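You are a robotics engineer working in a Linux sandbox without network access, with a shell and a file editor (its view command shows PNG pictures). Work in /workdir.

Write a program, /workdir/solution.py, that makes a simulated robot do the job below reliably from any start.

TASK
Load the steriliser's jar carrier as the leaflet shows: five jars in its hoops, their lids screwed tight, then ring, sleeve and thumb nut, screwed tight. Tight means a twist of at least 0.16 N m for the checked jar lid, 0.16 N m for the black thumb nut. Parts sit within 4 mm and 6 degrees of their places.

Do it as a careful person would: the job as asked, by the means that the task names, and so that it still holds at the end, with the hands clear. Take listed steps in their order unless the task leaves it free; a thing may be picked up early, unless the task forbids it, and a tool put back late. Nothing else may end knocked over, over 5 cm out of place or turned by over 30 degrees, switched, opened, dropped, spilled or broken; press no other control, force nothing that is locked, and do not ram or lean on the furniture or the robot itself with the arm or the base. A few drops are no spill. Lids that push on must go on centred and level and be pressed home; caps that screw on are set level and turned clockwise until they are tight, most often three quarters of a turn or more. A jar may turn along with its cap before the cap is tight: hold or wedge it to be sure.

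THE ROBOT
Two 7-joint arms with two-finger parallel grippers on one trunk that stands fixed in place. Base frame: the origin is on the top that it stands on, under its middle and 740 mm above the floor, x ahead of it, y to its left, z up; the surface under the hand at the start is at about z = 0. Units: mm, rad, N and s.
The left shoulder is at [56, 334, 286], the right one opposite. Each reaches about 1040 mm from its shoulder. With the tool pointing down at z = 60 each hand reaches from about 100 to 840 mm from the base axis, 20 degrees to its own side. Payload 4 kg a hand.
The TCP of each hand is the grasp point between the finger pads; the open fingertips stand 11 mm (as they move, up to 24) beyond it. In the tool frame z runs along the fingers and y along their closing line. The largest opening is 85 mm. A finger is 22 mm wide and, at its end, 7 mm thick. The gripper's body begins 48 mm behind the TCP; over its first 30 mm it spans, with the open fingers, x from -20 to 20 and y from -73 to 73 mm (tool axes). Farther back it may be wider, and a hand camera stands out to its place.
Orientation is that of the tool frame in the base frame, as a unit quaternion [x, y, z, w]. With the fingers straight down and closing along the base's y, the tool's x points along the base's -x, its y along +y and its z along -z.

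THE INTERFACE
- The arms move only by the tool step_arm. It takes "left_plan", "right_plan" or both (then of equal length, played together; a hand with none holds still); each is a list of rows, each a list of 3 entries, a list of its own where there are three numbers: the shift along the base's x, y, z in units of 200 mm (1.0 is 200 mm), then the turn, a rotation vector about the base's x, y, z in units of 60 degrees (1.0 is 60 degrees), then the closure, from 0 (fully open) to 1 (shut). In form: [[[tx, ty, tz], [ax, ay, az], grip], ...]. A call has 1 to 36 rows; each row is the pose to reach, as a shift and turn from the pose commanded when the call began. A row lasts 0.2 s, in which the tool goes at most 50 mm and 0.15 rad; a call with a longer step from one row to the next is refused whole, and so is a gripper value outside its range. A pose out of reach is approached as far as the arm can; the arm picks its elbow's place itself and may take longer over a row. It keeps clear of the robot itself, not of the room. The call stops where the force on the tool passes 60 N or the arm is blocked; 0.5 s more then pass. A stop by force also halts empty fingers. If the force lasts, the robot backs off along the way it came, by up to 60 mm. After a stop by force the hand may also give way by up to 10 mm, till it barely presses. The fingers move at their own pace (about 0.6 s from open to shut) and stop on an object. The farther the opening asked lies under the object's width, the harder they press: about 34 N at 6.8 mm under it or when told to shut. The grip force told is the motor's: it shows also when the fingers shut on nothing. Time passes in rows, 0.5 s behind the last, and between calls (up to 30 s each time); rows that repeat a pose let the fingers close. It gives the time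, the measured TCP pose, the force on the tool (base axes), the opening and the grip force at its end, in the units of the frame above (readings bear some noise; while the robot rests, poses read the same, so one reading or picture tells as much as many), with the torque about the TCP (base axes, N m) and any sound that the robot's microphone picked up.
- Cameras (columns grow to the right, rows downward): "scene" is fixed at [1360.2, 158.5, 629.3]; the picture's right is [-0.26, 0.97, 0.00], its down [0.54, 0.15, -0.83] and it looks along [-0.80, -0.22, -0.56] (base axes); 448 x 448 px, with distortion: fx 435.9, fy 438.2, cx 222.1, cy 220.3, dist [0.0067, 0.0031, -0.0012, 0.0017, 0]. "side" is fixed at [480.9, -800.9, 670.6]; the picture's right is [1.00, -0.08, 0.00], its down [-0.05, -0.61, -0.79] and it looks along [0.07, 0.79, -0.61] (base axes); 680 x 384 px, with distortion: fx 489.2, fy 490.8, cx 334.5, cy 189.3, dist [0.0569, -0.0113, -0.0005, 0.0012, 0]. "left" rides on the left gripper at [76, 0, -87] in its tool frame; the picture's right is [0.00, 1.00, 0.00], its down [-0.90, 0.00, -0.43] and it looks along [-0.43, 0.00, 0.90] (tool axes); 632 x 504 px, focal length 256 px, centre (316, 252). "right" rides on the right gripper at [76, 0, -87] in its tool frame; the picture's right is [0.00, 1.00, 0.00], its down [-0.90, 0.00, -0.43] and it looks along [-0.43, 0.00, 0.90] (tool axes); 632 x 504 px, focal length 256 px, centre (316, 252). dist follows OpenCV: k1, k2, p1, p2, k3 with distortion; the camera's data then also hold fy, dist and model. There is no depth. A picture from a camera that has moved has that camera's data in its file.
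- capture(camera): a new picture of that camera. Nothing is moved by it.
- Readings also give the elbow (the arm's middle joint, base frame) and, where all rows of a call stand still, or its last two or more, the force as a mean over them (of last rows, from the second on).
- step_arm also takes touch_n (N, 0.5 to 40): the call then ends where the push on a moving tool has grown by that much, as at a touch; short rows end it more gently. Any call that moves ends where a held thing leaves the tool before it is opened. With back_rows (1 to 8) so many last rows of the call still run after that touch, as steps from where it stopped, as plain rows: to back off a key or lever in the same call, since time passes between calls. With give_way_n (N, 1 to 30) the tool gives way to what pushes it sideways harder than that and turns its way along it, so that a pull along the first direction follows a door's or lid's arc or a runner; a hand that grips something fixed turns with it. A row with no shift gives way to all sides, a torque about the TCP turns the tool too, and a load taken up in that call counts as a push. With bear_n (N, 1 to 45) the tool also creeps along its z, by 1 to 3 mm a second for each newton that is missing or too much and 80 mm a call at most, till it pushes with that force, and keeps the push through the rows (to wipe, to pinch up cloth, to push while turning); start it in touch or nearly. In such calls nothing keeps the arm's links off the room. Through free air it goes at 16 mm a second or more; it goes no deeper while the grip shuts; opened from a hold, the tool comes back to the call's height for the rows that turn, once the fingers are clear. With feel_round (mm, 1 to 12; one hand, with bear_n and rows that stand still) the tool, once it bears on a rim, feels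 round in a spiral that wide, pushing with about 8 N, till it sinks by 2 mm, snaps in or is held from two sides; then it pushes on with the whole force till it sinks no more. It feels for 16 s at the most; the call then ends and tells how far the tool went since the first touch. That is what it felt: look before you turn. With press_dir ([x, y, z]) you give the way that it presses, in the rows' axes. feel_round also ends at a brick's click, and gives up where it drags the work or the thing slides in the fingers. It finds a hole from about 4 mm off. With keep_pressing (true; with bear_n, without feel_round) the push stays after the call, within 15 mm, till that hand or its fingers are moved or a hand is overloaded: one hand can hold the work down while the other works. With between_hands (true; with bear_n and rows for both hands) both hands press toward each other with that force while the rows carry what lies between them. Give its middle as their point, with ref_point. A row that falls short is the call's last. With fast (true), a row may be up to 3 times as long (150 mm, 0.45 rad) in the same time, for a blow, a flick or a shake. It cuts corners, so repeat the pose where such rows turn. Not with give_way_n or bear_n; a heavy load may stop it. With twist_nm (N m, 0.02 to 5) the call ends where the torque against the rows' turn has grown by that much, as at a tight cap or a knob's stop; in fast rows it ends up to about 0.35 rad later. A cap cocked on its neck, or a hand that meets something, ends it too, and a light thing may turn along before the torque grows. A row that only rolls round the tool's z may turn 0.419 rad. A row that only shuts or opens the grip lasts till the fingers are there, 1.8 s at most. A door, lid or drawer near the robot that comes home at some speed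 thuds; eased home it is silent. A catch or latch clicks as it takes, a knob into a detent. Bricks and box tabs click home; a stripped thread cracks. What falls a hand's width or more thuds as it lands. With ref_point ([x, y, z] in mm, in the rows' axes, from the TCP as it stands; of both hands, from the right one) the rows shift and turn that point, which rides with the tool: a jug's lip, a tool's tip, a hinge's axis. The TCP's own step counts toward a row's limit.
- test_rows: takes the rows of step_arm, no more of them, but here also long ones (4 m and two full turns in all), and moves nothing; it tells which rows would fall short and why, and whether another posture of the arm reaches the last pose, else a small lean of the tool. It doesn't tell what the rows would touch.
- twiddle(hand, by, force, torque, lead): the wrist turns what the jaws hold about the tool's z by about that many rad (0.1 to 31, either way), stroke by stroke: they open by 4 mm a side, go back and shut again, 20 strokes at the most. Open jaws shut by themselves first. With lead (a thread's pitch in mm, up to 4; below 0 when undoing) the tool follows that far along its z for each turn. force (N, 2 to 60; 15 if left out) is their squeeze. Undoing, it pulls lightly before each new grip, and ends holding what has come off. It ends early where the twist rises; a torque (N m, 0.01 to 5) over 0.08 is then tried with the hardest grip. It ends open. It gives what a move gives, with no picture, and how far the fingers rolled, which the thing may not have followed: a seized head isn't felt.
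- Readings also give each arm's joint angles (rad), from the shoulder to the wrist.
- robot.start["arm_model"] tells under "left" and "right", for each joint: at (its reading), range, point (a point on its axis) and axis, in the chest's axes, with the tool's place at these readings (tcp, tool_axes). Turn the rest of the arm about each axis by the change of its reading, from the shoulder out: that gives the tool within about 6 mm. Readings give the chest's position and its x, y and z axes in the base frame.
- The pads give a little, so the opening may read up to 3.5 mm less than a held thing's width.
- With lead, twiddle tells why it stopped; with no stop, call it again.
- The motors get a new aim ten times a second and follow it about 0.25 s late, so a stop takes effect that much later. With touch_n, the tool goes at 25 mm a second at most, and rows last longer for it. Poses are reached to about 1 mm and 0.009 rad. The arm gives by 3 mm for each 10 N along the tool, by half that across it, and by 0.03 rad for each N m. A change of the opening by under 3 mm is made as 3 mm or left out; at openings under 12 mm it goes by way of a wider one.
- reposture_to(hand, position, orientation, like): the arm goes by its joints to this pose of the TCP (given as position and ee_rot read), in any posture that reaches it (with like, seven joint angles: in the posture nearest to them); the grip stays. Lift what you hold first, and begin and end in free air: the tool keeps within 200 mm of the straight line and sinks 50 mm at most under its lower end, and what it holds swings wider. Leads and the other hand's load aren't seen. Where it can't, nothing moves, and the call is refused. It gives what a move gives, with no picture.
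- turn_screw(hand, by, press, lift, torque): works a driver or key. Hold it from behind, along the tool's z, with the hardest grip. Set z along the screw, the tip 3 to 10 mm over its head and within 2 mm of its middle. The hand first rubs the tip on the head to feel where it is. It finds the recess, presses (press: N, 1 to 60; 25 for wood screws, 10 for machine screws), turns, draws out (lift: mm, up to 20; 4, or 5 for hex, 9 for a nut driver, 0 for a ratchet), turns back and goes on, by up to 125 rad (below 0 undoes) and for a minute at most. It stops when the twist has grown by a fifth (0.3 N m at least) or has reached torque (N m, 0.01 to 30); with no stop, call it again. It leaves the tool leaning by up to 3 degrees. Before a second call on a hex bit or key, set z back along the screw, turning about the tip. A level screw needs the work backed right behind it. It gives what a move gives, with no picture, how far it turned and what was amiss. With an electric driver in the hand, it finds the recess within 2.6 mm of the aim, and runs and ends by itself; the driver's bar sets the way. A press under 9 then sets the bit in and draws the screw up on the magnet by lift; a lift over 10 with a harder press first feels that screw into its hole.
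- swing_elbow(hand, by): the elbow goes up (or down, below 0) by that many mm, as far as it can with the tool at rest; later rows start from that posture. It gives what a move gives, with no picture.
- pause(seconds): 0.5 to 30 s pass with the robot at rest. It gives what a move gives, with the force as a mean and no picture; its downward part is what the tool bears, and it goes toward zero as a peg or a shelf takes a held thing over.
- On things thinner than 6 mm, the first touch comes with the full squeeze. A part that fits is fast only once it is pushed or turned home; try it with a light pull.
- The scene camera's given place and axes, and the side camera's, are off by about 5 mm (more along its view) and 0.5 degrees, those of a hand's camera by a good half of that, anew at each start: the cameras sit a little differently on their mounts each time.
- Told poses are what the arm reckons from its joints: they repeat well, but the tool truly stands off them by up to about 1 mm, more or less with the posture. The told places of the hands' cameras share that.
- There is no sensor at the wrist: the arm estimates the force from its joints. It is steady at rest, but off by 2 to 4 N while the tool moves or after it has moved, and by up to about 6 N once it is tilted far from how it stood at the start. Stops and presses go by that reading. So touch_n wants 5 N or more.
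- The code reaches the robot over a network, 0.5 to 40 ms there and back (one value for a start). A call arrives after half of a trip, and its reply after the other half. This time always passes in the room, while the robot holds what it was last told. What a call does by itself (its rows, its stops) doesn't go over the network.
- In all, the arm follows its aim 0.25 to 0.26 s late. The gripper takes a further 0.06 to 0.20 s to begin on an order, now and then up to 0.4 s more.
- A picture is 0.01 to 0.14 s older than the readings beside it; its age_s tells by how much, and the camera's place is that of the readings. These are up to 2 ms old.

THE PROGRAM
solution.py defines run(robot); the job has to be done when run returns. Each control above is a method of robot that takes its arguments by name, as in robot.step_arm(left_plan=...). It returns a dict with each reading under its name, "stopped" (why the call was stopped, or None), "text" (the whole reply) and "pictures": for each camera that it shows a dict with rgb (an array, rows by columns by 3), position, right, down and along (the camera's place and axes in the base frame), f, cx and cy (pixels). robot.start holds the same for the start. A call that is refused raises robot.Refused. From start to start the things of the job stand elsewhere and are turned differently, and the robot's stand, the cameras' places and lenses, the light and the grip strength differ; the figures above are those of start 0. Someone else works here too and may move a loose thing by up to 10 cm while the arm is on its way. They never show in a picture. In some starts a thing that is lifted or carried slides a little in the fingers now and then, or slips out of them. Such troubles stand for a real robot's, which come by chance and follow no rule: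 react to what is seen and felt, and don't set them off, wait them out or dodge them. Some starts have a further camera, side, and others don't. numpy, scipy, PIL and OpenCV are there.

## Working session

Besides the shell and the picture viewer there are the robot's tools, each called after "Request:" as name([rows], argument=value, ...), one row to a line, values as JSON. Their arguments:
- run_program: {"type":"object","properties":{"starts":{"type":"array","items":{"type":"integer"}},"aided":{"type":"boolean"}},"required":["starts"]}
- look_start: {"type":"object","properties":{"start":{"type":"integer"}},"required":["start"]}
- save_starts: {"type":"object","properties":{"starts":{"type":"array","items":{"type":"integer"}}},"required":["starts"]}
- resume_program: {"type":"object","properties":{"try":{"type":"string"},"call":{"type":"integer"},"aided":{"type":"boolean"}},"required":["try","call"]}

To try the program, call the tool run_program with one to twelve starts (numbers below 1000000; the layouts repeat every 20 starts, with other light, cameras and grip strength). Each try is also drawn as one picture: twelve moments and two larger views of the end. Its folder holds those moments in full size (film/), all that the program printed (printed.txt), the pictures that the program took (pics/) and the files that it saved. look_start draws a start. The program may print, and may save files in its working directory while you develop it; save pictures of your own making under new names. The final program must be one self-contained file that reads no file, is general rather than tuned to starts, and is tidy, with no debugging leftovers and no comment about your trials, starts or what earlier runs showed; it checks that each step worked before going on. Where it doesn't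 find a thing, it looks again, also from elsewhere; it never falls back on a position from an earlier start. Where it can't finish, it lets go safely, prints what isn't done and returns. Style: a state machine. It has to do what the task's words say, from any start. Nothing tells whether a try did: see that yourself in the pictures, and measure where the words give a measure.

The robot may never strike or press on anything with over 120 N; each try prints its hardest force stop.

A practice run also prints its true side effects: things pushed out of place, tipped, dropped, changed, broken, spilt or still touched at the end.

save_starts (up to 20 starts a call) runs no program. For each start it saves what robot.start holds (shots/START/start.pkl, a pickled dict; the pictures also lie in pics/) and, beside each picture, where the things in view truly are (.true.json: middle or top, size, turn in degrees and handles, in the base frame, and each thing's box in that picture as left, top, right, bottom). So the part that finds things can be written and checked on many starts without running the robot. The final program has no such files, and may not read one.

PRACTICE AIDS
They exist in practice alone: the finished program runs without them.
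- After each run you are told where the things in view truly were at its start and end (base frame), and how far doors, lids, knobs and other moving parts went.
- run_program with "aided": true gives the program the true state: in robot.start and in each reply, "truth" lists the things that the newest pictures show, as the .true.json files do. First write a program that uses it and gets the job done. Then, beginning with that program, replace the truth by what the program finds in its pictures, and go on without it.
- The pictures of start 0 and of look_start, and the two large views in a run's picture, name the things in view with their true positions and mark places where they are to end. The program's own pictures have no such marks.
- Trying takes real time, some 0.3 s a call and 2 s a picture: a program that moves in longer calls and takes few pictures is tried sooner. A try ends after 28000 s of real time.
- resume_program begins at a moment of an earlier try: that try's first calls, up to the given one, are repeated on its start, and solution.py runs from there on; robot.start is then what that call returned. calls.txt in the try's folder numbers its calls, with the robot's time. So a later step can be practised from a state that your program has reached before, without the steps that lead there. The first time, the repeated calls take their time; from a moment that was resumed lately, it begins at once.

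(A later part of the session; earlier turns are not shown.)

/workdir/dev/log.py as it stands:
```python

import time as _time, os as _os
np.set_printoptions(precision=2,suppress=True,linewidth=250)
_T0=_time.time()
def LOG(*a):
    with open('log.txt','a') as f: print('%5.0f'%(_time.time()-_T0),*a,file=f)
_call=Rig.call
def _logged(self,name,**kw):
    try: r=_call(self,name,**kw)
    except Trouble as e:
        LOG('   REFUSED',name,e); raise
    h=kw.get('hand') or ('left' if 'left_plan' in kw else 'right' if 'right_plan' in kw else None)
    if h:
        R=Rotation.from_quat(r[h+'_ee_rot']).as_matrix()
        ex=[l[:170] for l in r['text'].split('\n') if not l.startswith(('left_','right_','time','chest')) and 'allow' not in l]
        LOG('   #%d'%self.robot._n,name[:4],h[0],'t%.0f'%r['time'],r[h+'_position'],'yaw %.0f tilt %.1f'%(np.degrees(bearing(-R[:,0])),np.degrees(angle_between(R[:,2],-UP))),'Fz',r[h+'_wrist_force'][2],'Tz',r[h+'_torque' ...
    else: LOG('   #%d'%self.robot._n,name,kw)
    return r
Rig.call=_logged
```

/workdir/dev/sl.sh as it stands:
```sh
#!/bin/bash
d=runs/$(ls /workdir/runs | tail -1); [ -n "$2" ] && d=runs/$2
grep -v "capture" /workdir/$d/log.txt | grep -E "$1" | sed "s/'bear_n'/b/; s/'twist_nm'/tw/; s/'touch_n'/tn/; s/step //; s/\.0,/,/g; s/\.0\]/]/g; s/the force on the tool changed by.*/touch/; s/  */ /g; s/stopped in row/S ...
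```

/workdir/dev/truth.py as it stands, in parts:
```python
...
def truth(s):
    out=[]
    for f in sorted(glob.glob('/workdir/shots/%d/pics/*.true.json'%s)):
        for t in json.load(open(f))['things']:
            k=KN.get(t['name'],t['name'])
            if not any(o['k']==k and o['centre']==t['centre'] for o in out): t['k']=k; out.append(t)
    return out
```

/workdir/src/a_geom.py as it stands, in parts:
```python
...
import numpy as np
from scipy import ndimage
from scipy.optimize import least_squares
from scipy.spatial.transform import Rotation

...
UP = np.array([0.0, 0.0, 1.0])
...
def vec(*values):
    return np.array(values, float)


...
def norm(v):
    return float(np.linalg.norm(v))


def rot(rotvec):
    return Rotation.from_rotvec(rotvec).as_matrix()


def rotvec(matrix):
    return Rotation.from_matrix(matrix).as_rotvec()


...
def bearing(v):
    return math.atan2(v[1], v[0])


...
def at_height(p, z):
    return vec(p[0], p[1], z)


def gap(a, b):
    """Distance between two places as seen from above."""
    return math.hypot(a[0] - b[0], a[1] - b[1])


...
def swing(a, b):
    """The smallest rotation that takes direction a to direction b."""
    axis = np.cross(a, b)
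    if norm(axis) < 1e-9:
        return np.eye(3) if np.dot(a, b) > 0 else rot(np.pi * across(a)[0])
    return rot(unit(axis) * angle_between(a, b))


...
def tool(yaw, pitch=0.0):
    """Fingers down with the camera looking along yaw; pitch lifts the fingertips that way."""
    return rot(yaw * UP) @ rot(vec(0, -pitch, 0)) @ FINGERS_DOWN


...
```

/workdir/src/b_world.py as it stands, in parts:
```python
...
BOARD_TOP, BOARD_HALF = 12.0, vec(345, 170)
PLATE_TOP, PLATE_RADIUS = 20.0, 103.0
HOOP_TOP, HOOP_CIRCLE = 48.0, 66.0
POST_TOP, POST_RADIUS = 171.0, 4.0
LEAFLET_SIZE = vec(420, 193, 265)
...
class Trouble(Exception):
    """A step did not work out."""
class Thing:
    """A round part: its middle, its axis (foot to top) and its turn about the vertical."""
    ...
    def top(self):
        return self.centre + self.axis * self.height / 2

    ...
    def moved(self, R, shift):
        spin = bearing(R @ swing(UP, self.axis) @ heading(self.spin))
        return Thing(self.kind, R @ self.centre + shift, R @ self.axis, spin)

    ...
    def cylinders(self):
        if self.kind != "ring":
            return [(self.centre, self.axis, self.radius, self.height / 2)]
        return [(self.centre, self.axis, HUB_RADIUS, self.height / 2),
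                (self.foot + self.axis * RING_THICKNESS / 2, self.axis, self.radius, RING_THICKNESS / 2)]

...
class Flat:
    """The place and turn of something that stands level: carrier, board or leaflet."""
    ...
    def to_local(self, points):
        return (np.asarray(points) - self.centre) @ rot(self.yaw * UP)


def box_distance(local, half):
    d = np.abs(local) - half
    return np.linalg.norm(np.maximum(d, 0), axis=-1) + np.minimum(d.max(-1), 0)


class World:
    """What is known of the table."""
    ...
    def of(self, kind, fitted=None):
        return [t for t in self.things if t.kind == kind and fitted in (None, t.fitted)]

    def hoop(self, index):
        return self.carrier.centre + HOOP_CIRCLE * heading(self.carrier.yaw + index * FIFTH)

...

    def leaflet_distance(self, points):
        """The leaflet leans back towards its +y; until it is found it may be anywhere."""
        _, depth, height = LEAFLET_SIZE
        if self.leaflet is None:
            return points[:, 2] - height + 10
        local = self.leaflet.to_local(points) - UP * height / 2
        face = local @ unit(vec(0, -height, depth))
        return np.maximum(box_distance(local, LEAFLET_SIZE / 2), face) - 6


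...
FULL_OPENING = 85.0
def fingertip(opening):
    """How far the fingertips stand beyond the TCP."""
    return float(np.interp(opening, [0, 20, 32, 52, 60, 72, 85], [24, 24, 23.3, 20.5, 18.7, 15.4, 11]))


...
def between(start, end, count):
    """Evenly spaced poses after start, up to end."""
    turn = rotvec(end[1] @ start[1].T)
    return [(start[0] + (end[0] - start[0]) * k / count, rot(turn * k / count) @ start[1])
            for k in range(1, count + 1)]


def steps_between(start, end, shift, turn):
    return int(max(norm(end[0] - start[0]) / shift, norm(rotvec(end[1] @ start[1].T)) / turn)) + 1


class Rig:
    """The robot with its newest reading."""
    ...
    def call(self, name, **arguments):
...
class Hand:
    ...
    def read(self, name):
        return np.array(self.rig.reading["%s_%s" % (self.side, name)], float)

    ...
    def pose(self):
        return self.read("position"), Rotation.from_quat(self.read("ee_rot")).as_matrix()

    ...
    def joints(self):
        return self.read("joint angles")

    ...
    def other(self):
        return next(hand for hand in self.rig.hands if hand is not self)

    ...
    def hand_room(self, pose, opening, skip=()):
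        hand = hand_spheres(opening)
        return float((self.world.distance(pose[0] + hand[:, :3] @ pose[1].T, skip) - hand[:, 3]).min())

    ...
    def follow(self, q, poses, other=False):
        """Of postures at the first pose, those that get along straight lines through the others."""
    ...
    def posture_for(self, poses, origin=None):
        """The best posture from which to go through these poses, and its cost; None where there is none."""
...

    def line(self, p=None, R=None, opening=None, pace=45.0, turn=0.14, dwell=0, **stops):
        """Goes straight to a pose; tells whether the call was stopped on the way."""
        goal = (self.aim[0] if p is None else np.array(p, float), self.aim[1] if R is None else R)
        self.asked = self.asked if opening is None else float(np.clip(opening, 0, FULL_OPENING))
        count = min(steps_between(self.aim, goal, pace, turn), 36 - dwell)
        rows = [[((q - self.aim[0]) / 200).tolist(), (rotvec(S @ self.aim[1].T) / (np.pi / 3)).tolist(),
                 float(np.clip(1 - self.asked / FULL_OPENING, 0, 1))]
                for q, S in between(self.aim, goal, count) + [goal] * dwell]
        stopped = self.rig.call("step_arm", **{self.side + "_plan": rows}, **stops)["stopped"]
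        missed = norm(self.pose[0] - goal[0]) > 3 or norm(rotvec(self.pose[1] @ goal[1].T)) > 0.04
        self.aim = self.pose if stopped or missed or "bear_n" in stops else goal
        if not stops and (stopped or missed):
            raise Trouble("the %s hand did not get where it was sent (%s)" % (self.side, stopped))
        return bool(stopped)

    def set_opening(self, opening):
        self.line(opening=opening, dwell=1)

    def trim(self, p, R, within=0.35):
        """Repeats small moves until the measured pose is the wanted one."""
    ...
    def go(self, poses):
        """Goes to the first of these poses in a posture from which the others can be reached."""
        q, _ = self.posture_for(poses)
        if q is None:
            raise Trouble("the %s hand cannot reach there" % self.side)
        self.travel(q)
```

View /workdir/v/m.png

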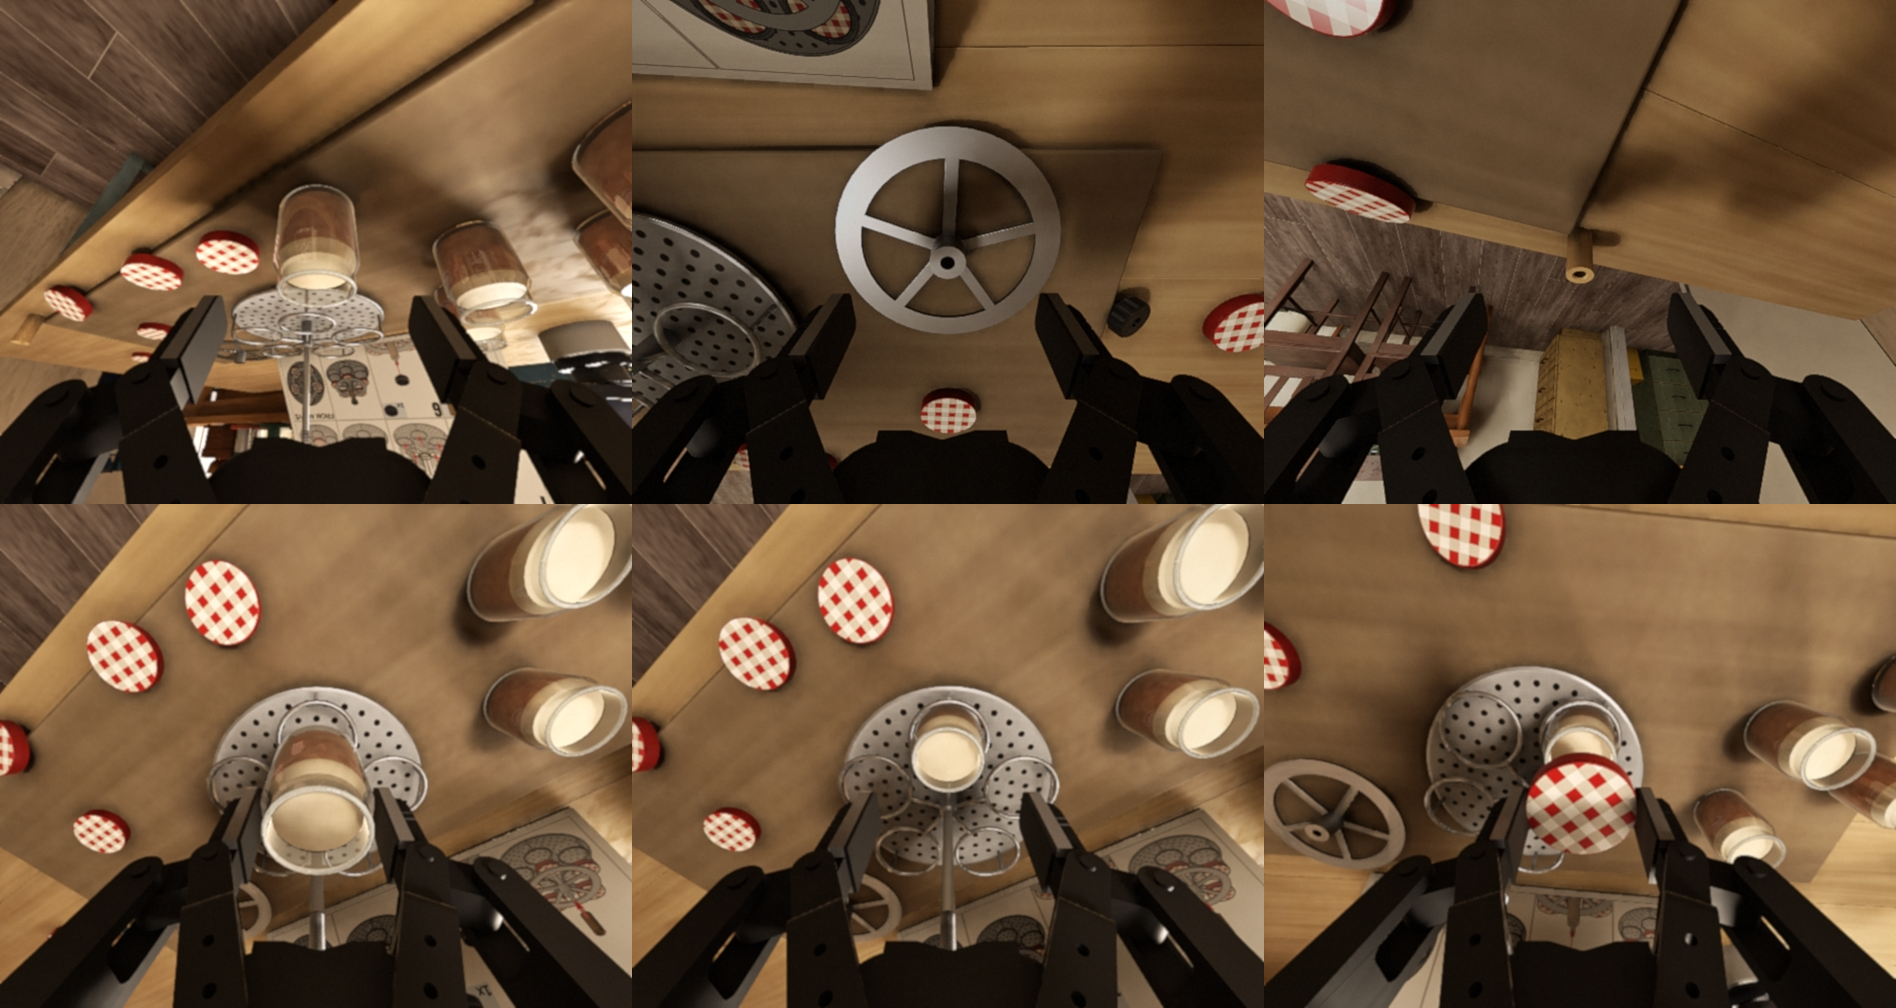

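```bash
cd /workdir; cat > dev/xa.py <<'E'
KN={'small rillettes jar':'jar','checked jar lid':'lid','clamping ring':'ring','wooden sleeve':'sleeve','black thumb nut':'nut'}
def truth_world(T):
    w=World()
    for t in T:
        if t['name'] in KN: w.things.append(Thing(KN[t['name']],t['centre'],spin=np.radians(t['yaw'])))
        f=Flat(*t['centre'][:2],np.radians(t['yaw']))
        if t['name']=='leaflet': w.leaflet=f
        if t['name']=='jar board': w.board=f
        if t['name']=='jar carrier': f.yaw+=np.pi/2; w.carrier=f
    return w
class X:
    def __init__(s,robot,T=None):
        s.w=truth_world(T or robot.start['truth']); s.rig=Rig(robot,s.w); s.L,s.R=s.rig.hands
    def T(s,H,names,p,log=True):
        r=s.rig.call('capture',camera=H.side); out=[]
        for n in names:
            c=[t for t in r['truth'] if n in t['name']]
            out.append(min(c,key=lambda t:gap(t['centre'],p)) if c else None)
        if log: LOG('TRUTH',[(t['name'][-7:],t['centre'],t['yaw'],t['tilt'],t['foot_top_z']) for t in out if t])
        return out
    def park(s,H):
        sg=1 if H.side=='left' else -1
        H.go([(vec(300,sg*520,400),tool(-sg*0.6))])
    def best(s,H,P,zs,yaws,w,skip,extra=(0,)):
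        c=[]
        for y in yaws:
            room=min(H.hand_room((at_height(P,z),tool(y+e)),w,skip) for e in extra for z in zs)
            if room<1: continue
            poses=[(at_height(P,zs[0]),tool(y+extra[0]))]+[(at_height(P,zs[-1]),tool(y+e)) for e in extra]
            q,cost=H.posture_for(poses)
            c.append((cost+max(0,12-room)*0.5,y,room,poses))
        c.sort(key=lambda a:a[0]); LOG('best',c[0][:3]); H.go(c[0][3]); return c[0][1]
    def pick(s,H,t,depth,w0):
        z=t.top[2]-depth+fingertip(t.grip_width)
        yaw=s.best(H,t.centre,(z+80,z),np.radians(np.arange(0,360,20)),w0,[t,'floor']); H.set_opening(w0)
        a=s.T(H,[[k for k in KN if KN[k]==t.kind][0]],t.centre)[0]; t.centre=vec(*a['centre'])
        H.trim(at_height(t.centre,z+30),tool(yaw)); H.line(at_height(t.centre,z)); H.set_opening(0)
        H.load=t; H.held=t.moved(H.pose[1].T,-H.pose[1].T@H.pose[0]); H.line(at_height(t.centre,z+70)); return z
E
cat > dev/x7.py <<'E'
def run(robot):
    x=X(robot); w=x.w; x.park(x.L); H=x.R
    for k,jar in enumerate(sorted(w.of('jar'),key=lambda t:gap(t.centre,w.carrier.centre))):
        x.pick(H,jar,25,75)
        for rep in range(2):
            P=w.hoop(k); inw=bearing(w.carrier.centre-P)
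            yaw=x.best(H,P,(150,80),inw+np.radians([0,-15,15,180-30,180+30]),66,[jar])
            c=x.T(H,['carr'],P)[0]; w.carrier=Flat(*c['centre'][:2],np.radians(c['yaw']+90))
            if gap(P,w.hoop(k))<3: break
        P=w.hoop(k); H.trim(at_height(P,120),tool(yaw)); x.T(H,['rill'],P)
        H.line(at_height(P,72),pace=5,touch_n=6); H.set_opening(66); H.line(at_height(P,150)); H.load=None
        jar.centre=vec(*x.T(H,['rill'],P)[0]['centre'])
    for k,lid in enumerate(sorted(w.of('lid'),key=lambda t:t.centre[1])):
        if lid.centre[1]>120 and H is x.R: x.park(H); H=x.L
        x.pick(H,lid,8.5,64)
        jar=min(w.of('jar'),key=lambda t:gap(t.centre,w.hoop(k))); P=jar.centre; inw=bearing(w.carrier.centre-P)
        yaw=x.best(H,P,(150,100),inw+np.radians([0,180]),60,[jar,lid],(0.6,0,-0.6))
        P=vec(*x.T(H,['rill'],P)[0]['centre']); H.trim(at_height(P,115),tool(yaw+0.6))
        H.line(at_height(P,90),pace=3,touch_n=5); x.T(H,['lid','rill'],P); z=H.pose[0][2]
        for s in range(5):
            H.line(at_height(P,z-2.3)); z-=0.9 if s<3 else 0
            H.line(at_height(P,z-2.3),tool(yaw-0.6),twist_nm=0.6)
            x.T(H,['lid','rill'],P)
            H.line(opening=60,dwell=1,twist_nm=2); H.line(at_height(P,z),twist_nm=2)
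            if s<4: H.line(R=tool(yaw+0.6),turn=0.4); H.set_opening(0)
        H.line(at_height(P,125)); H.load=None; lid.centre=at_height(P,83)
        P=vec(*x.T(H,['lid','rill'],P)[0]['centre'])
        op,F=((0,35),(20,35),(34,35),(0,45),(26,45))[k]; LOG('VARIANT',op,F)
        H.set_opening(op)
        for s in range(3):
            H.trim(at_height(P,118),tool(yaw+0.3)); H.line(R=tool(yaw-0.3),turn=0.1); LOG('AIR'); H.line(R=tool(yaw+0.3),turn=0.4)
            H.line(at_height(P,105),pace=3,touch_n=6); z=H.pose[0][2]
            H.line(at_height(P,z-0.33*F),pace=4,twist_nm=2); zz=H.aim[0][2]
            H.aim=(at_height(P,z-0.33*F),tool(yaw+0.3))
            H.line(R=tool(yaw-0.3),turn=0.1,twist_nm=0.8); LOG('PRESSED'); x.T(H,['lid','rill'],P)
            H.aim=(at_height(P,z-0.33*F),H.aim[1]); H.line(at_height(P,120),pace=10,twist_nm=2); H.aim=H.pose
        H.line(at_height(P,170)); x.T(H,['lid','rill','carr'],P)
    x.park(H)
E
cat src/a_geom.py src/b_world.py dev/log.py dev/xa.py dev/x7.py > solution.py
```

```text
(no output)
```

Request:
run_program(starts=[2], aided=true)

```text
start 2: the program crashed; ended at 103 s after 77 calls; force stops 0; side effects: st jar2 broken; picture: runs/010_start2/film.png
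truly, at the start (base frame, mm): jar carrier middle [497.0, -46.0, 92.0], turned 91.0 degrees; small rillettes jar middle [501.0, -232.0, 45.0], turned -100.0 degrees; small rillettes jar middle [698.0, -251.0, 45.0], turned -104.0 degrees; small rillettes jar middle [687.0, -343.0, 45.0], turned -146.0 degrees; small rillettes jar middle [541.0, -355.0, 45.0], turned -153.0 degrees; small rillettes jar middle [672.0, -166.0, 45.0], turned -97.0 degrees; clamping ring middle [527.0, 161.0, 23.0], turned 91.0 degrees; wooden sleeve middle [451.0, 264.0, 32.0], turned -75.0 degrees; checked jar lid middle [650.0, -72.0, 17.0], turned -16.0 degrees; checked jar lid middle [665.0, 3.0, 17.0], turned 91.0 degrees; checked jar lid middle [664.0, 88.0, 17.0], turned 91.0 degrees; checked jar lid middle [662.0, 173.0, 17.0], turned 91.0 degrees; checked jar lid middle [685.0, 346.0, 5.0], turned 111.0 degrees; black thumb nut middle [614.0, 359.0, 9.0], turned 176.0 degrees; jar board middle [532.0, -45.0, 13.0], turned 91.0 degrees; leaflet middle [211.0, 17.0, 133.0], turned 82.0 degrees
truly, at the end (base frame, mm): jar carrier middle [497.0, -46.0, 92.0], turned 91.0 degrees; small rillettes jar middle [431.0, -47.0, 53.0], turned 111.0 degrees; small rillettes jar middle [552.0, -84.0, 53.0], turned -9.0 degrees; small rillettes jar middle [670.0, -411.0, 32.0], turned 147.0 degrees; small rillettes jar middle [551.0, -6.0, 53.0], turned -107.0 degrees; small rillettes jar middle [478.0, -108.0, 53.0], turned -14.0 degrees; clamping ring middle [527.0, 161.0, 23.0], turned 91.0 degrees; wooden sleeve middle [451.0, 264.0, 32.0], turned -75.0 degrees; checked jar lid middle [650.0, -72.0, 17.0], turned -16.0 degrees; checked jar lid middle [665.0, 3.0, 17.0], turned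 91.0 degrees; checked jar lid middle [664.0, 88.0, 17.0], turned 91.0 degrees; checked jar lid middle [662.0, 173.0, 17.0], turned 91.0 degrees; checked jar lid middle [685.0, 346.0, 5.0], turned 111.0 degrees; black thumb nut middle [614.0, 359.0, 9.0], turned 176.0 degrees; jar board middle [532.0, -45.0, 13.0], turned 91.0 degrees
Traceback (most recent call last):
  File "solution.py", line 626, in run
    yaw=x.best(H,P,(150,80),inw+np.radians([0,-15,15,180-30,180+30]),66,[jar])
  File "solution.py", line 613, in best
    c.sort(key=lambda a:a[0]); LOG('best',c[0][:3]); H.go(c[0][3]); return c[0][1]
                                                     ~~~~^^^^^^^^^
  File "solution.py", line 562, in go
    self.travel(q)
    ~~~~~~~~~~~^^^
  File "solution.py", line 546, in travel
    raise Trouble("the %s arm was held up on its way (%s)" % (self.side, stopped))
<run_path>.Trouble: the right arm was held up on its way (stopped (right hand): the held thing left the tool; the commanded pose is now the measured one)
```

```bash
cd /workdir; dev/sl.sh "." | tail -22 | cut -c1-260; ls runs/010_start2 runs/010_start2/film; tail -5 runs/010_start2/calls.txt | cut -c1-300
```

```text
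 88 #60 r t84 [540.9, -355, 73.2] yaw -40 tilt 0.1 Fz 1.1 Tz -0.07 w 53.6 33.4 
 89 #61 r t85 [540.4, -355.2, 142.9] yaw -40 tilt 0.1 Fz -1.7 Tz 0.08 w 53.6 33.6 
 89 best (4.5707793762040705, np.float64(0.1221730476396039), 4.744763435336512)
 92 #62 repo r t88 [549.8, -5.4, 195.2] yaw 7 tilt 0.1 Fz -1.4 Tz 0.04 w 53.6 33.7 
 93 #63 repo r t89 [549.8, -6.6, 149.8] yaw 7 tilt 0.2 Fz -0.7 Tz 0.08 w 53.6 33.5 
 94 TRUTH [('carrier', [497, -46, 92], 91, 0, [12, 171])]
 95 #65 r t90 [549.4, -6.4, 119.5] yaw 7 tilt 0.1 Fz -1.2 Tz -0.05 w 53.6 33.9 
 95 TRUTH [('tes jar', [550, -6, 91], -106, 0, [58, 124])]
 99 #67 r t92 [550.3, -6.2, 81.4] yaw 7 tilt 0.2 Fz -0.7 Tz 0.05 w 53.6 33.6 {tn: 6} STOP 10 : touch
 100 #68 r t93 [550.4, -6.2, 81.4] yaw 7 tilt 0.2 Fz 1.1 Tz 0.05 w 65.9 0.0 
 101 #69 r t94 [548.9, -7, 149.7] yaw 7 tilt 0.2 Fz -0.5 Tz 0.01 w 65.9 0.0 
 102 TRUTH [('tes jar', [551, -6, 53], -107, 0, [20, 86])]
 102 best (0.7801958227355947, np.float64(5.585053606381854), 189.99597014864833)
 103 #71 repo r t97 [686.9, -343.4, 153.1] yaw -40 tilt 0.2 Fz 0.0 Tz 0.09 w 65.9 0.0 
 104 #72 r t98 [686.9, -343.3, 153] yaw -40 tilt 0.2 Fz -0.3 Tz 0.11 w 75.2 0.1 
 104 TRUTH [('tes jar', [687, -343, 45], -146, 0, [12, 78])]
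 105 #74 r t99 [687.1, -343.2, 102.8] yaw -40 tilt 0.1 Fz 1.3 Tz 0.12 w 75.2 0.0 
 106 #75 r t100 [686.9, -342.4, 73.3] yaw -40 tilt 0.2 Fz -0.3 Tz -0.11 w 75.2 0.2 
 109 #76 r t102 [687, -342.3, 73.1] yaw -40 tilt 0.2 Fz 0.3 Tz -0.12 w 54.0 33.7 
 110 #77 r t102 [687, -343.3, 144.1] yaw -40 tilt 0.1 Fz -0.2 Tz 0.01 w 54.0 0.1 
 110 best (4.986083848094112, np.float64(-1.2391837689159737), 5.35562819051302)
 111 #78 repo r t103 [687.2, -343.2, 143.9] yaw -40 tilt 0.2 Fz 0.3 Tz -0.02 w 9.7 3.1 stopped : the held thing left the tool; the commanded pose is now the measured one
runs/010_start2:
calls.txt
film
film.png
log.txt
pics
printed.txt
solution.py

runs/010_start2/film:
00_0s.png
01_13s.png
02_31s.png
03_37s.png
04_42s.png
05_55s.png
06_61s.png
07_75s.png
08_80s.png
09_88s.png
10_99s.png
11_103s.png
73 98.8 s step_arm
74 99.7 s step_arm
75 101.6 s step_arm
76 102.5 s step_arm
77 103.2 s reposture_to
```

View /workdir/runs/010_start2/film.png

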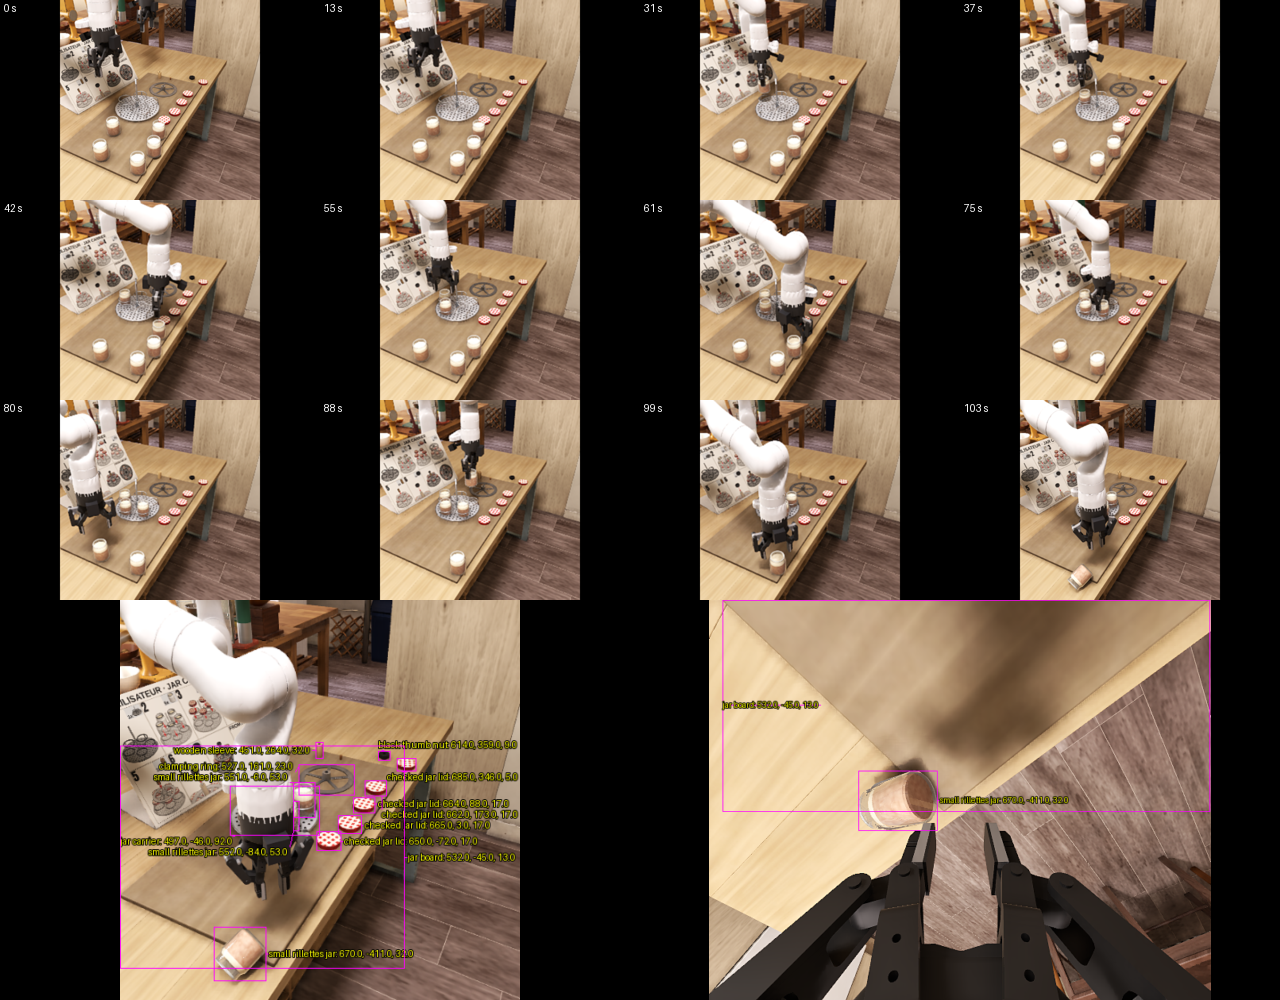

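```bash
cd /workdir; python3 - <<'E'
s=open('dev/x7.py').read()
s=s.replace("""    x=X(robot); w=x.w; x.park(x.L); H=x.R
    for k,jar in enumerate(sorted(w.of('jar'),key=lambda t:gap(t.centre,w.carrier.centre))):
""","""    T=robot.capture(camera='scene')['truth']; x=X(robot,T); w=x.w; H=x.R
    w.leaflet=Flat(211,17,np.radians(82)); LOG(w.things)
    for jar in [j for j in w.of('jar') if gap(j.centre,w.carrier.centre)>100]:
        k=max(range(5),key=lambda k:min(gap(j.centre,w.hoop(k)) for j in w.of('jar')))
""")
open('dev/x7.py','w').write(s)
s=open('dev/xa.py').read()
s=s.replace("H.line(at_height(t.centre,z+70)); return z","H.line(at_height(t.centre,z+45)); return z")
open('dev/xa.py','w').write(s)
E
cat src/a_geom.py src/b_world.py dev/log.py dev/xa.py dev/x7.py > solution.py; sed -n 68,72p runs/010_start2/calls.txt
```

```text
68 94.3 s step_arm
69 94.3 s capture
70 96.8 s reposture_to
71 97.9 s step_arm
72 97.9 s capture
```

Request:
resume_program(try="010_start2", call=68, aided=true)

```text
start 2: the program crashed; ended at 104 s after 9 calls; force stops 0; side effects: st jar2 broken; picture: runs/011_start2/film.png
truly, at the start (base frame, mm): jar carrier middle [497.0, -46.0, 92.0], turned 91.0 degrees; small rillettes jar middle [501.0, -232.0, 45.0], turned -100.0 degrees; small rillettes jar middle [698.0, -251.0, 45.0], turned -104.0 degrees; small rillettes jar middle [687.0, -343.0, 45.0], turned -146.0 degrees; small rillettes jar middle [541.0, -355.0, 45.0], turned -153.0 degrees; small rillettes jar middle [672.0, -166.0, 45.0], turned -97.0 degrees; clamping ring middle [527.0, 161.0, 23.0], turned 91.0 degrees; wooden sleeve middle [451.0, 264.0, 32.0], turned -75.0 degrees; checked jar lid middle [650.0, -72.0, 17.0], turned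 -16.0 degrees; checked jar lid middle [665.0, 3.0, 17.0], turned 91.0 degrees; checked jar lid middle [664.0, 88.0, 17.0], turned 91.0 degrees; checked jar lid middle [662.0, 173.0, 17.0], turned 91.0 degrees; checked jar lid middle [685.0, 346.0, 5.0], turned 111.0 degrees; black thumb nut middle [614.0, 359.0, 9.0], turned 176.0 degrees; jar board middle [532.0, -45.0, 13.0], turned 91.0 degrees; leaflet middle [211.0, 17.0, 133.0], turned 82.0 degrees
truly, at the end (base frame, mm): jar carrier middle [497.0, -46.0, 92.0], turned 91.0 degrees; small rillettes jar middle [431.0, -47.0, 53.0], turned 111.0 degrees; small rillettes jar middle [552.0, -84.0, 53.0], turned -9.0 degrees; small rillettes jar middle [816.0, -221.0, -210.0], turned 113.0 degrees; small rillettes jar middle [551.0, -6.0, 53.0], turned -107.0 degrees; small rillettes jar middle [478.0, -108.0, 53.0], turned -14.0 degrees; clamping ring middle [527.0, 161.0, 23.0], turned 91.0 degrees; wooden sleeve middle [451.0, 264.0, 32.0], turned -75.0 degrees; checked jar lid middle [650.0, -72.0, 17.0], turned -16.0 degrees; checked jar lid middle [665.0, 3.0, 17.0], turned 91.0 degrees; checked jar lid middle [664.0, 88.0, 17.0], turned 91.0 degrees; checked jar lid middle [662.0, 173.0, 17.0], turned 91.0 degrees; checked jar lid middle [685.0, 346.0, 5.0], turned 111.0 degrees; black thumb nut middle [614.0, 359.0, 9.0], turned 176.0 degrees; jar board middle [532.0, -45.0, 13.0], turned 91.0 degrees
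Traceback (most recent call last):
  File "solution.py", line 628, in run
    yaw=x.best(H,P,(150,80),inw+np.radians([0,-15,15,180-30,180+30]),66,[jar])
  File "solution.py", line 613, in best
    c.sort(key=lambda a:a[0]); LOG('best',c[0][:3]); H.go(c[0][3]); return c[0][1]
                                                     ~~~~^^^^^^^^^
  File "solution.py", line 562, in go
    self.travel(q)
    ~~~~~~~~~~~^^^
  File "solution.py", line 546, in travel
    raise Trouble("the %s arm was held up on its way (%s)" % (self.side, stopped))
<run_path>.Trouble: the right arm was held up on its way (stopped (right hand): the held thing left the tool; the commanded pose is now the measured one)
```

```bash
cd /workdir; dev/sl.sh "." | tail -9 | cut -c1-260
```

```text
 101 #3 repo r t97 [687, -342.9, 152.8] yaw -40 tilt 0.1 Fz -0.8 Tz 0.02 w 65.9 0.0 
 102 #4 r t98 [687.1, -342.8, 152.8] yaw -40 tilt 0.1 Fz -0.8 Tz 0.03 w 75.2 0.0 
 102 TRUTH [('tes jar', [687, -343, 45], -146, 0, [12, 78])]
 103 #6 r t99 [686.9, -343.1, 103.5] yaw -40 tilt 0.3 Fz 2.2 Tz 0.03 w 75.2 0.1 
 103 #7 r t100 [687.6, -343.1, 73.5] yaw -40 tilt 0.3 Fz 0.1 Tz -0.17 w 75.2 0.0 
 107 #8 r t102 [687.4, -342.6, 73.1] yaw -40 tilt 0.3 Fz 0.2 Tz -0.13 w 54.0 34.1 
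 108 #9 r t102 [686.8, -342.9, 117.9] yaw -40 tilt 0.1 Fz -2.0 Tz 0.02 w 54.0 33.9 
 108 best (4.971233848094114, np.float64(-1.2391837689159755), 5.35562819051302)
 110 #10 repo r t104 [692.7, -343.1, 208.7] yaw -40 tilt 0.9 Fz 5.3 Tz 0.0 w 1.3 3.4 heard: thud stopped : the held thing left the tool; the commanded pose is now the measured one
```

```bash
cd /workdir; python3 - <<'E'
s=open('src/a_geom.py').read()
s=s.replace("from scipy import ndimage\n","from scipy import ndimage, sparse\n").replace("from scipy.spatial.transform","from scipy.sparse.csgraph import dijkstra\nfrom scipy.spatial.transform")
open('src/a_geom.py','w').write(s)
s=open('src/b_world.py').read()
s=s.replace('''    def leaflet_distance(self, points):''','''    def relief(self, places, reach, skip=()):
        """Height of the highest thing within reach of each place."""
        places = np.pad(places[..., :2], [(0, 0)] * (places.ndim - 1) + [(0, 1)])
        discs = [(vec(60, 330, 0), 65, 400), (vec(60, -330, 0), 65, 400), (vec(0, 0, 0), 90, 400),
                 (self.carrier.centre, PLATE_RADIUS, HOOP_TOP), (self.carrier.centre, POST_RADIUS, POST_TOP)]
        discs += [(peg, 5, 26) for peg in self.pegs]
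        for centre, axis, radius, half in [c for t in self.things if t not in skip for c in t.cylinders()]:
            lean = math.hypot(*axis[:2])
            discs.append((centre, math.hypot(radius, half * lean), centre[2] + half * abs(axis[2]) + radius * lean))
        height = np.where(box_distance(self.board.to_local(places)[..., :2], BOARD_HALF) < reach, BOARD_TOP, 0.0)
        for centre, radius, top in discs:
            near = np.linalg.norm(places[..., :2] - centre[:2], axis=-1) < radius + reach
            height = np.where(near, np.maximum(height, top), height)
        near = box_distance(self.leaflet.to_local(places)[..., :2], LEAFLET_SIZE[:2] / 2) < reach + 25
        return np.where(near, LEAFLET_SIZE[2], height)

    def low_way(self, start, goal, reach, skip, cell=10.0):
        """A way, as seen from above, that keeps over low ground and over the board."""
        low = np.minimum(start, goal)[:2] - 260
        count = ((np.maximum(start, goal)[:2] + 260 - low) / cell).astype(int)
        places = low + cell * np.stack(np.indices(count), axis=-1)
        inside = -box_distance(self.board.to_local(np.pad(places, ((0, 0), (0, 0), (0, 1))))[..., :2], BOARD_HALF)
        toll = 1 + np.clip(1 - inside / 50, 0, 3) + np.maximum(self.relief(places, reach + 7, skip) - 14, 0) / 6
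        index = np.arange(toll.size).reshape(toll.shape)[2:-2, 2:-2].ravel()
        hops = [(0, 1), (1, 0), (1, 1), (1, -1), (1, 2), (1, -2), (2, 1), (2, -1)]
        ends = np.concatenate([index + i * count[1] + j for i, j in hops])
        lengths = np.repeat([math.hypot(*hop) for hop in hops], len(index))
        index = np.tile(index, len(hops))
        graph = sparse.csr_matrix((lengths * (toll.flat[index] + toll.flat[ends]), (index, ends)), (toll.size,) * 2)
        first, last = (np.ravel_multi_index(np.round((p[:2] - low) / cell).astype(int), count) for p in (start, goal))
        before = dijkstra(graph, False, first, return_predecessors=True)[1]
        nodes = [last]
        while nodes[-1] != first:
            nodes.append(before[nodes[-1]])
        way = np.vstack([start[:2], places.reshape(-1, 2)[nodes[-2:0:-1]], goal[:2]])
        way[1:-1] = ndimage.uniform_filter1d(way, 3, axis=0)[1:-1]
        return way

    def leaflet_distance(self, points):''')
s=s.replace(s[s.index("    def line(self"):s.index("    def set_opening")],'''    def trace(self, poses, **stops):
        """Passes through poses, one in each row; tells whether a stop that was asked for ended that."""
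        grip = float(np.clip(1 - self.asked / FULL_OPENING, 0, 1))
        for first in range(0, len(poses), 36):
            part, (p, R) = poses[first:first + 36], self.aim
            rows = [[((q - p) / 200).tolist(), (rotvec(S @ R.T) / (np.pi / 3)).tolist(), grip] for q, S in part]
            stopped = self.rig.call("step_arm", **{self.side + "_plan": rows}, **stops)["stopped"]
            missed = norm(self.pose[0] - part[-1][0]) > 3 or norm(rotvec(self.pose[1] @ part[-1][1].T)) > 0.04
            self.aim = self.pose if stopped or (missed and not stops) else part[-1]
            if not stops and (stopped or missed):
                raise Trouble("the %s hand did not get where it was sent (%s)" % (self.side, stopped))
            if stopped:
                return True
        return False

    def line(self, p=None, R=None, opening=None, pace=45.0, turn=0.14, dwell=0, **stops):
        goal = (self.aim[0] if p is None else np.array(p, float), self.aim[1] if R is None else R)
        self.asked = self.asked if opening is None else float(np.clip(opening, 0, FULL_OPENING))
        return self.trace(between(self.aim, goal, steps_between(self.aim, goal, pace, turn)) + [goal] * dwell, **stops)

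''')
s+='''
    def low_paths(self, start, goal, held, load):
        """Poses that carry a thing just above what lies between, turning it one way round and then the other."""
        shell = held.shell()
        middles = [p + R @ held.centre for p, R in (start, goal)]
        reach = max(np.linalg.norm((shell - held.centre) @ R[:2].T, axis=1).max() for _, R in (start, goal))
        reach = max(reach, held.grip_width / 2 + 14) + 6
        way = self.world.low_way(*middles, reach, [load])
        along = np.r_[0, np.linalg.norm(np.diff(way, axis=0), axis=1).cumsum()]
        lean = swing(start[1] @ held.axis, goal[1] @ held.axis)
        twist = float(rotvec(goal[1] @ (lean @ start[1]).T) @ (goal[1] @ held.axis))
        for spin in (twist, twist - math.copysign(2 * np.pi, twist)):
            count = int(max(along[-1] / 12, (abs(spin) + norm(rotvec(lean))) / 0.05)) + 2
            share = np.linspace(0, 1, count)
            turns = [rot(rotvec(lean) * k) @ rot(start[1] @ held.axis * spin * k) @ start[1]
                     for k in np.clip(share * 1.15, 0, 1)]
            places = np.column_stack([np.interp(share * along[-1], along, w) for w in (*way.T, 0 * along)])
            ground = self.world.relief(places, reach, [load])
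            places -= [R @ held.centre for R in turns]
            places[:, 2] = ground + 7 - [(shell @ R[2]).min() for R in turns]
            for i, R in enumerate(turns):
                while self.hand_room((places[i], R), held.grip_width, [load]) < 4:
                    places[i, 2] += 8
            apart = np.abs(share[:, None] - share) * max(along[-1], 40)
            places[:, 2] = (places[:, 2] - 2 * np.maximum(apart - 10, 0)).max(1)
            yield thinned([start, *zip(places, turns), goal])


def thinned(poses, shift=28.0, turn=0.14):
    """Evenly paced poses along the same path, which start and end slowly."""
    dense = [p for a, b in zip(poses, poses[1:]) for p in between(a, b, steps_between(a, b, shift / 7, turn / 7))]
    kept = [poses[0]]
    for i, (pose, after) in enumerate(zip(dense, dense[1:])):
        ease = min(1, 0.35 + min(i, len(dense) - i) / 20)
        if steps_between(kept[-1], after, shift * ease, turn) > 1:
            kept.append(pose)
    return kept[1:] + [poses[-1]]
'''
open('src/b_world.py','w').write(s)
s=open('dev/xa.py').read()
s=s.replace("def best(s,H,P,zs,yaws,w,skip,extra=(0,)):","def best(s,H,P,zs,yaws,w,skip,extra=(0,),go=True):")
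s=s.replace("H.go(c[0][3]); return c[0][1]","""
        if go: H.go(c[0][3]); return c[0][1]
        for _,y,room,poses in c:
            for path in H.low_paths(H.aim,poses[0],H.held,H.load):
                if len(H.follow(H.joints[None],[H.aim]+path[::2]+poses)[0]):
                    LOG('path',len(path),np.array([p for p,R in path[::3]]).round().tolist()); H.trace(path); return y
        LOG('NO LOW PATH'); H.go(c[0][3]); return c[0][1]""").replace("LOG('best',c[0][:3]); \n","LOG('best',c[0][:3])\n")
s=s.replace("H.set_opening(0)","H.set_opening(t.grip_width-8)").replace("H.line(at_height(t.centre,z+45)); return z","H.line(at_height(t.centre,z+7)); return z")
open('dev/xa.py','w').write(s)
s=open('dev/x7.py').read()
s=s.replace("x.best(H,P,(150,80),inw+np.radians([0,-15,15,180-30,180+30]),66,[jar])","x.best(H,P,(116,80),inw+np.radians([0,-15,15,180-30,180+30]),66,[jar],go=False)").replace("H.trim(at_height(P,120),tool(yaw)); x.T","H.trim(at_height(P,116),tool(yaw)); x.T")
s=s.replace("x.best(H,P,(150,100),inw+np.radians([0,180]),60,[jar,lid],(0.6,0,-0.6))","x.best(H,P,(117,100),inw+np.radians([0,180]),60,[jar,lid],(0.6,0,-0.6),go=False)").replace("H.set_opening(0)","H.set_opening(44)")
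open('dev/x7.py','w').write(s)
E
cat src/a_geom.py src/b_world.py dev/log.py dev/xa.py dev/x7.py > solution.py; python3 - <<'E'
import pickle,sys,time,types
sys.path.insert(0,'/workdir/dev'); from truth import truth
exec(open('/workdir/solution.py').read())
st=pickle.load(open('/workdir/shots/2/start.pkl','rb'))
rb=types.SimpleNamespace(start=st); x=X(rb,truth(2)); w=x.w; H=x.R
jar=w.of('jar')[2]; p=jar.centre+UP*28; R=tool(-0.7); held=jar.moved(R.T,-R.T@p)
t=time.time()
for path in H.low_paths((p+UP*7,R),(at_height(w.hoop(2),116),tool(0.2)),held,jar):
    print(len(path),time.time()-t,np.array([p for p,R in path[::2]]).round().tolist())
E
```

```text
14 0.026007652282714844 [[677.0, -337.0, 80.0], [639.0, -310.0, 80.0], [614.0, -263.0, 80.0], [598.0, -211.0, 80.0], [588.0, -173.0, 106.0], [572.0, -125.0, 116.0], [556.0, -94.0, 116.0]]
43 0.08115649223327637 [[681.0, -340.0, 80.0], [670.0, -333.0, 80.0], [659.0, -326.0, 80.0], [648.0, -318.0, 80.0], [639.0, -310.0, 80.0], [631.0, -299.0, 80.0], [624.0, -288.0, 80.0], [618.0, -276.0, 80.0], [614.0, -264.0, 80.0], [611.0, -251.0, 80.0], [607.0, -239.0, 80.0], [604.0, -226.0, 80.0], [599.0, -214.0, 80.0], [596.0, -201.0, 80.0], [592.0, -189.0, 89.0], [589.0, -176.0, 114.0], [586.0, -163.0, 116.0], [582.0, -151.0, 116.0], [577.0, -139.0, 116.0], [572.0, -126.0, 116.0], [560.0, -101.0, 116.0], [551.0, -84.0, 116.0]]
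```

```bash
cd /workdir; python3 - <<'E'
s=open('dev/x7.py').read()
a=s.index("        x.pick(H,jar,25,75)"); b=s.index("        P=w.hoop(k); H.trim")
s=s[:a]+'''        for attempt in range(3):
            try:
                x.pick(H,jar,25,75); P=w.hoop(k); inw=bearing(w.carrier.centre-P)
                yaw=x.best(H,P,(116,80),inw+np.radians([0,-15,15,180-30,180+30]),66,[jar],go=False)
                break
            except Trouble as e:
                LOG('TROUBLE',e); H.load=None; H.set_opening(85); H.line(H.aim[0]+UP*80)
                jar.centre=vec(*x.T(H,['rill'],H.aim[0])[0]['centre'])
'''+s[b:]
open('dev/x7.py','w').write(s)
E
cat src/a_geom.py src/b_world.py dev/log.py dev/xa.py dev/x7.py > solution.py
```

```text
(no output)
```

Request:
resume_program(try="010_start2", call=68, aided=true)

```text
start 2: the program crashed; ended at 160 s after 54 calls; force stops 0; side effects: st lid0 is still touched; picture: runs/012_start2/film.png
truly, at the start (base frame, mm): jar carrier middle [497.0, -46.0, 92.0], turned 91.0 degrees; small rillettes jar middle [501.0, -232.0, 45.0], turned -100.0 degrees; small rillettes jar middle [698.0, -251.0, 45.0], turned -104.0 degrees; small rillettes jar middle [687.0, -343.0, 45.0], turned -146.0 degrees; small rillettes jar middle [541.0, -355.0, 45.0], turned -153.0 degrees; small rillettes jar middle [672.0, -166.0, 45.0], turned -97.0 degrees; clamping ring middle [527.0, 161.0, 23.0], turned 91.0 degrees; wooden sleeve middle [451.0, 264.0, 32.0], turned -75.0 degrees; checked jar lid middle [650.0, -72.0, 17.0], turned -16.0 degrees; checked jar lid middle [665.0, 3.0, 17.0], turned 91.0 degrees; checked jar lid middle [664.0, 88.0, 17.0], turned 91.0 degrees; checked jar lid middle [662.0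, 173.0, 17.0], turned 91.0 degrees; checked jar lid middle [685.0, 346.0, 5.0], turned 111.0 degrees; black thumb nut middle [614.0, 359.0, 9.0], turned 176.0 degrees; jar board middle [532.0, -45.0, 13.0], turned 91.0 degrees; leaflet middle [211.0, 17.0, 133.0], turned 82.0 degrees
truly, at the end (base frame, mm): jar carrier middle [497.0, -46.0, 92.0], turned 91.0 degrees; small rillettes jar middle [432.0, -47.0, 53.0], turned 82.0 degrees; small rillettes jar middle [552.0, -84.0, 53.0], turned -9.0 degrees; small rillettes jar middle [476.0, 17.0, 53.0], turned -177.0 degrees; small rillettes jar middle [551.0, -6.0, 53.0], turned -107.0 degrees; small rillettes jar middle [478.0, -108.0, 53.0], turned -14.0 degrees; clamping ring middle [527.0, 161.0, 23.0], turned 91.0 degrees; wooden sleeve middle [451.0, 264.0, 32.0], turned -75.0 degrees; checked jar lid middle [432.0, -47.0, 83.0], turned 136.0 degrees; checked jar lid middle [665.0, 3.0, 17.0], turned 91.0 degrees; checked jar lid middle [664.0, 88.0, 17.0], turned 91.0 degrees; checked jar lid middle [662.0, 173.0, 17.0], turned 91.0 degrees; checked jar lid middle [685.0, 346.0, 5.0], turned 111.0 degrees; black thumb nut middle [614.0, 359.0, 9.0], turned 176.0 degrees; jar board middle [532.0, -45.0, 13.0], turned 91.0 degrees; leaflet middle [211.0, 17.0, 133.0], turned 82.0 degrees
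Traceback (most recent call last):
  File "solution.py", line 731, in run
    H.line(at_height(P,z-2.3)); z-=0.9 if s<3 else 0
    ~~~~~~^^^^^^^^^^^^^^^^^^^^
  File "solution.py", line 510, in line
    return self.trace(between(self.aim, goal, steps_between(self.aim, goal, pace, turn)) + [goal] * dwell, **stops)
           ~~~~~~~~~~^^^^^^^^^^^^^^^^^^^^^^^^^^^^^^^^^^^^^^^^^^^^^^^^^^^^^^^^^^^^^^^^^^^^^^^^^^^^^^^^^^^^^^^^^^^^^^
  File "solution.py", line 502, in trace
    raise Trouble("the %s hand did not get where it was sent (%s)" % (self.side, stopped))
<run_path>.Trouble: the right hand did not get where it was sent (None)
```

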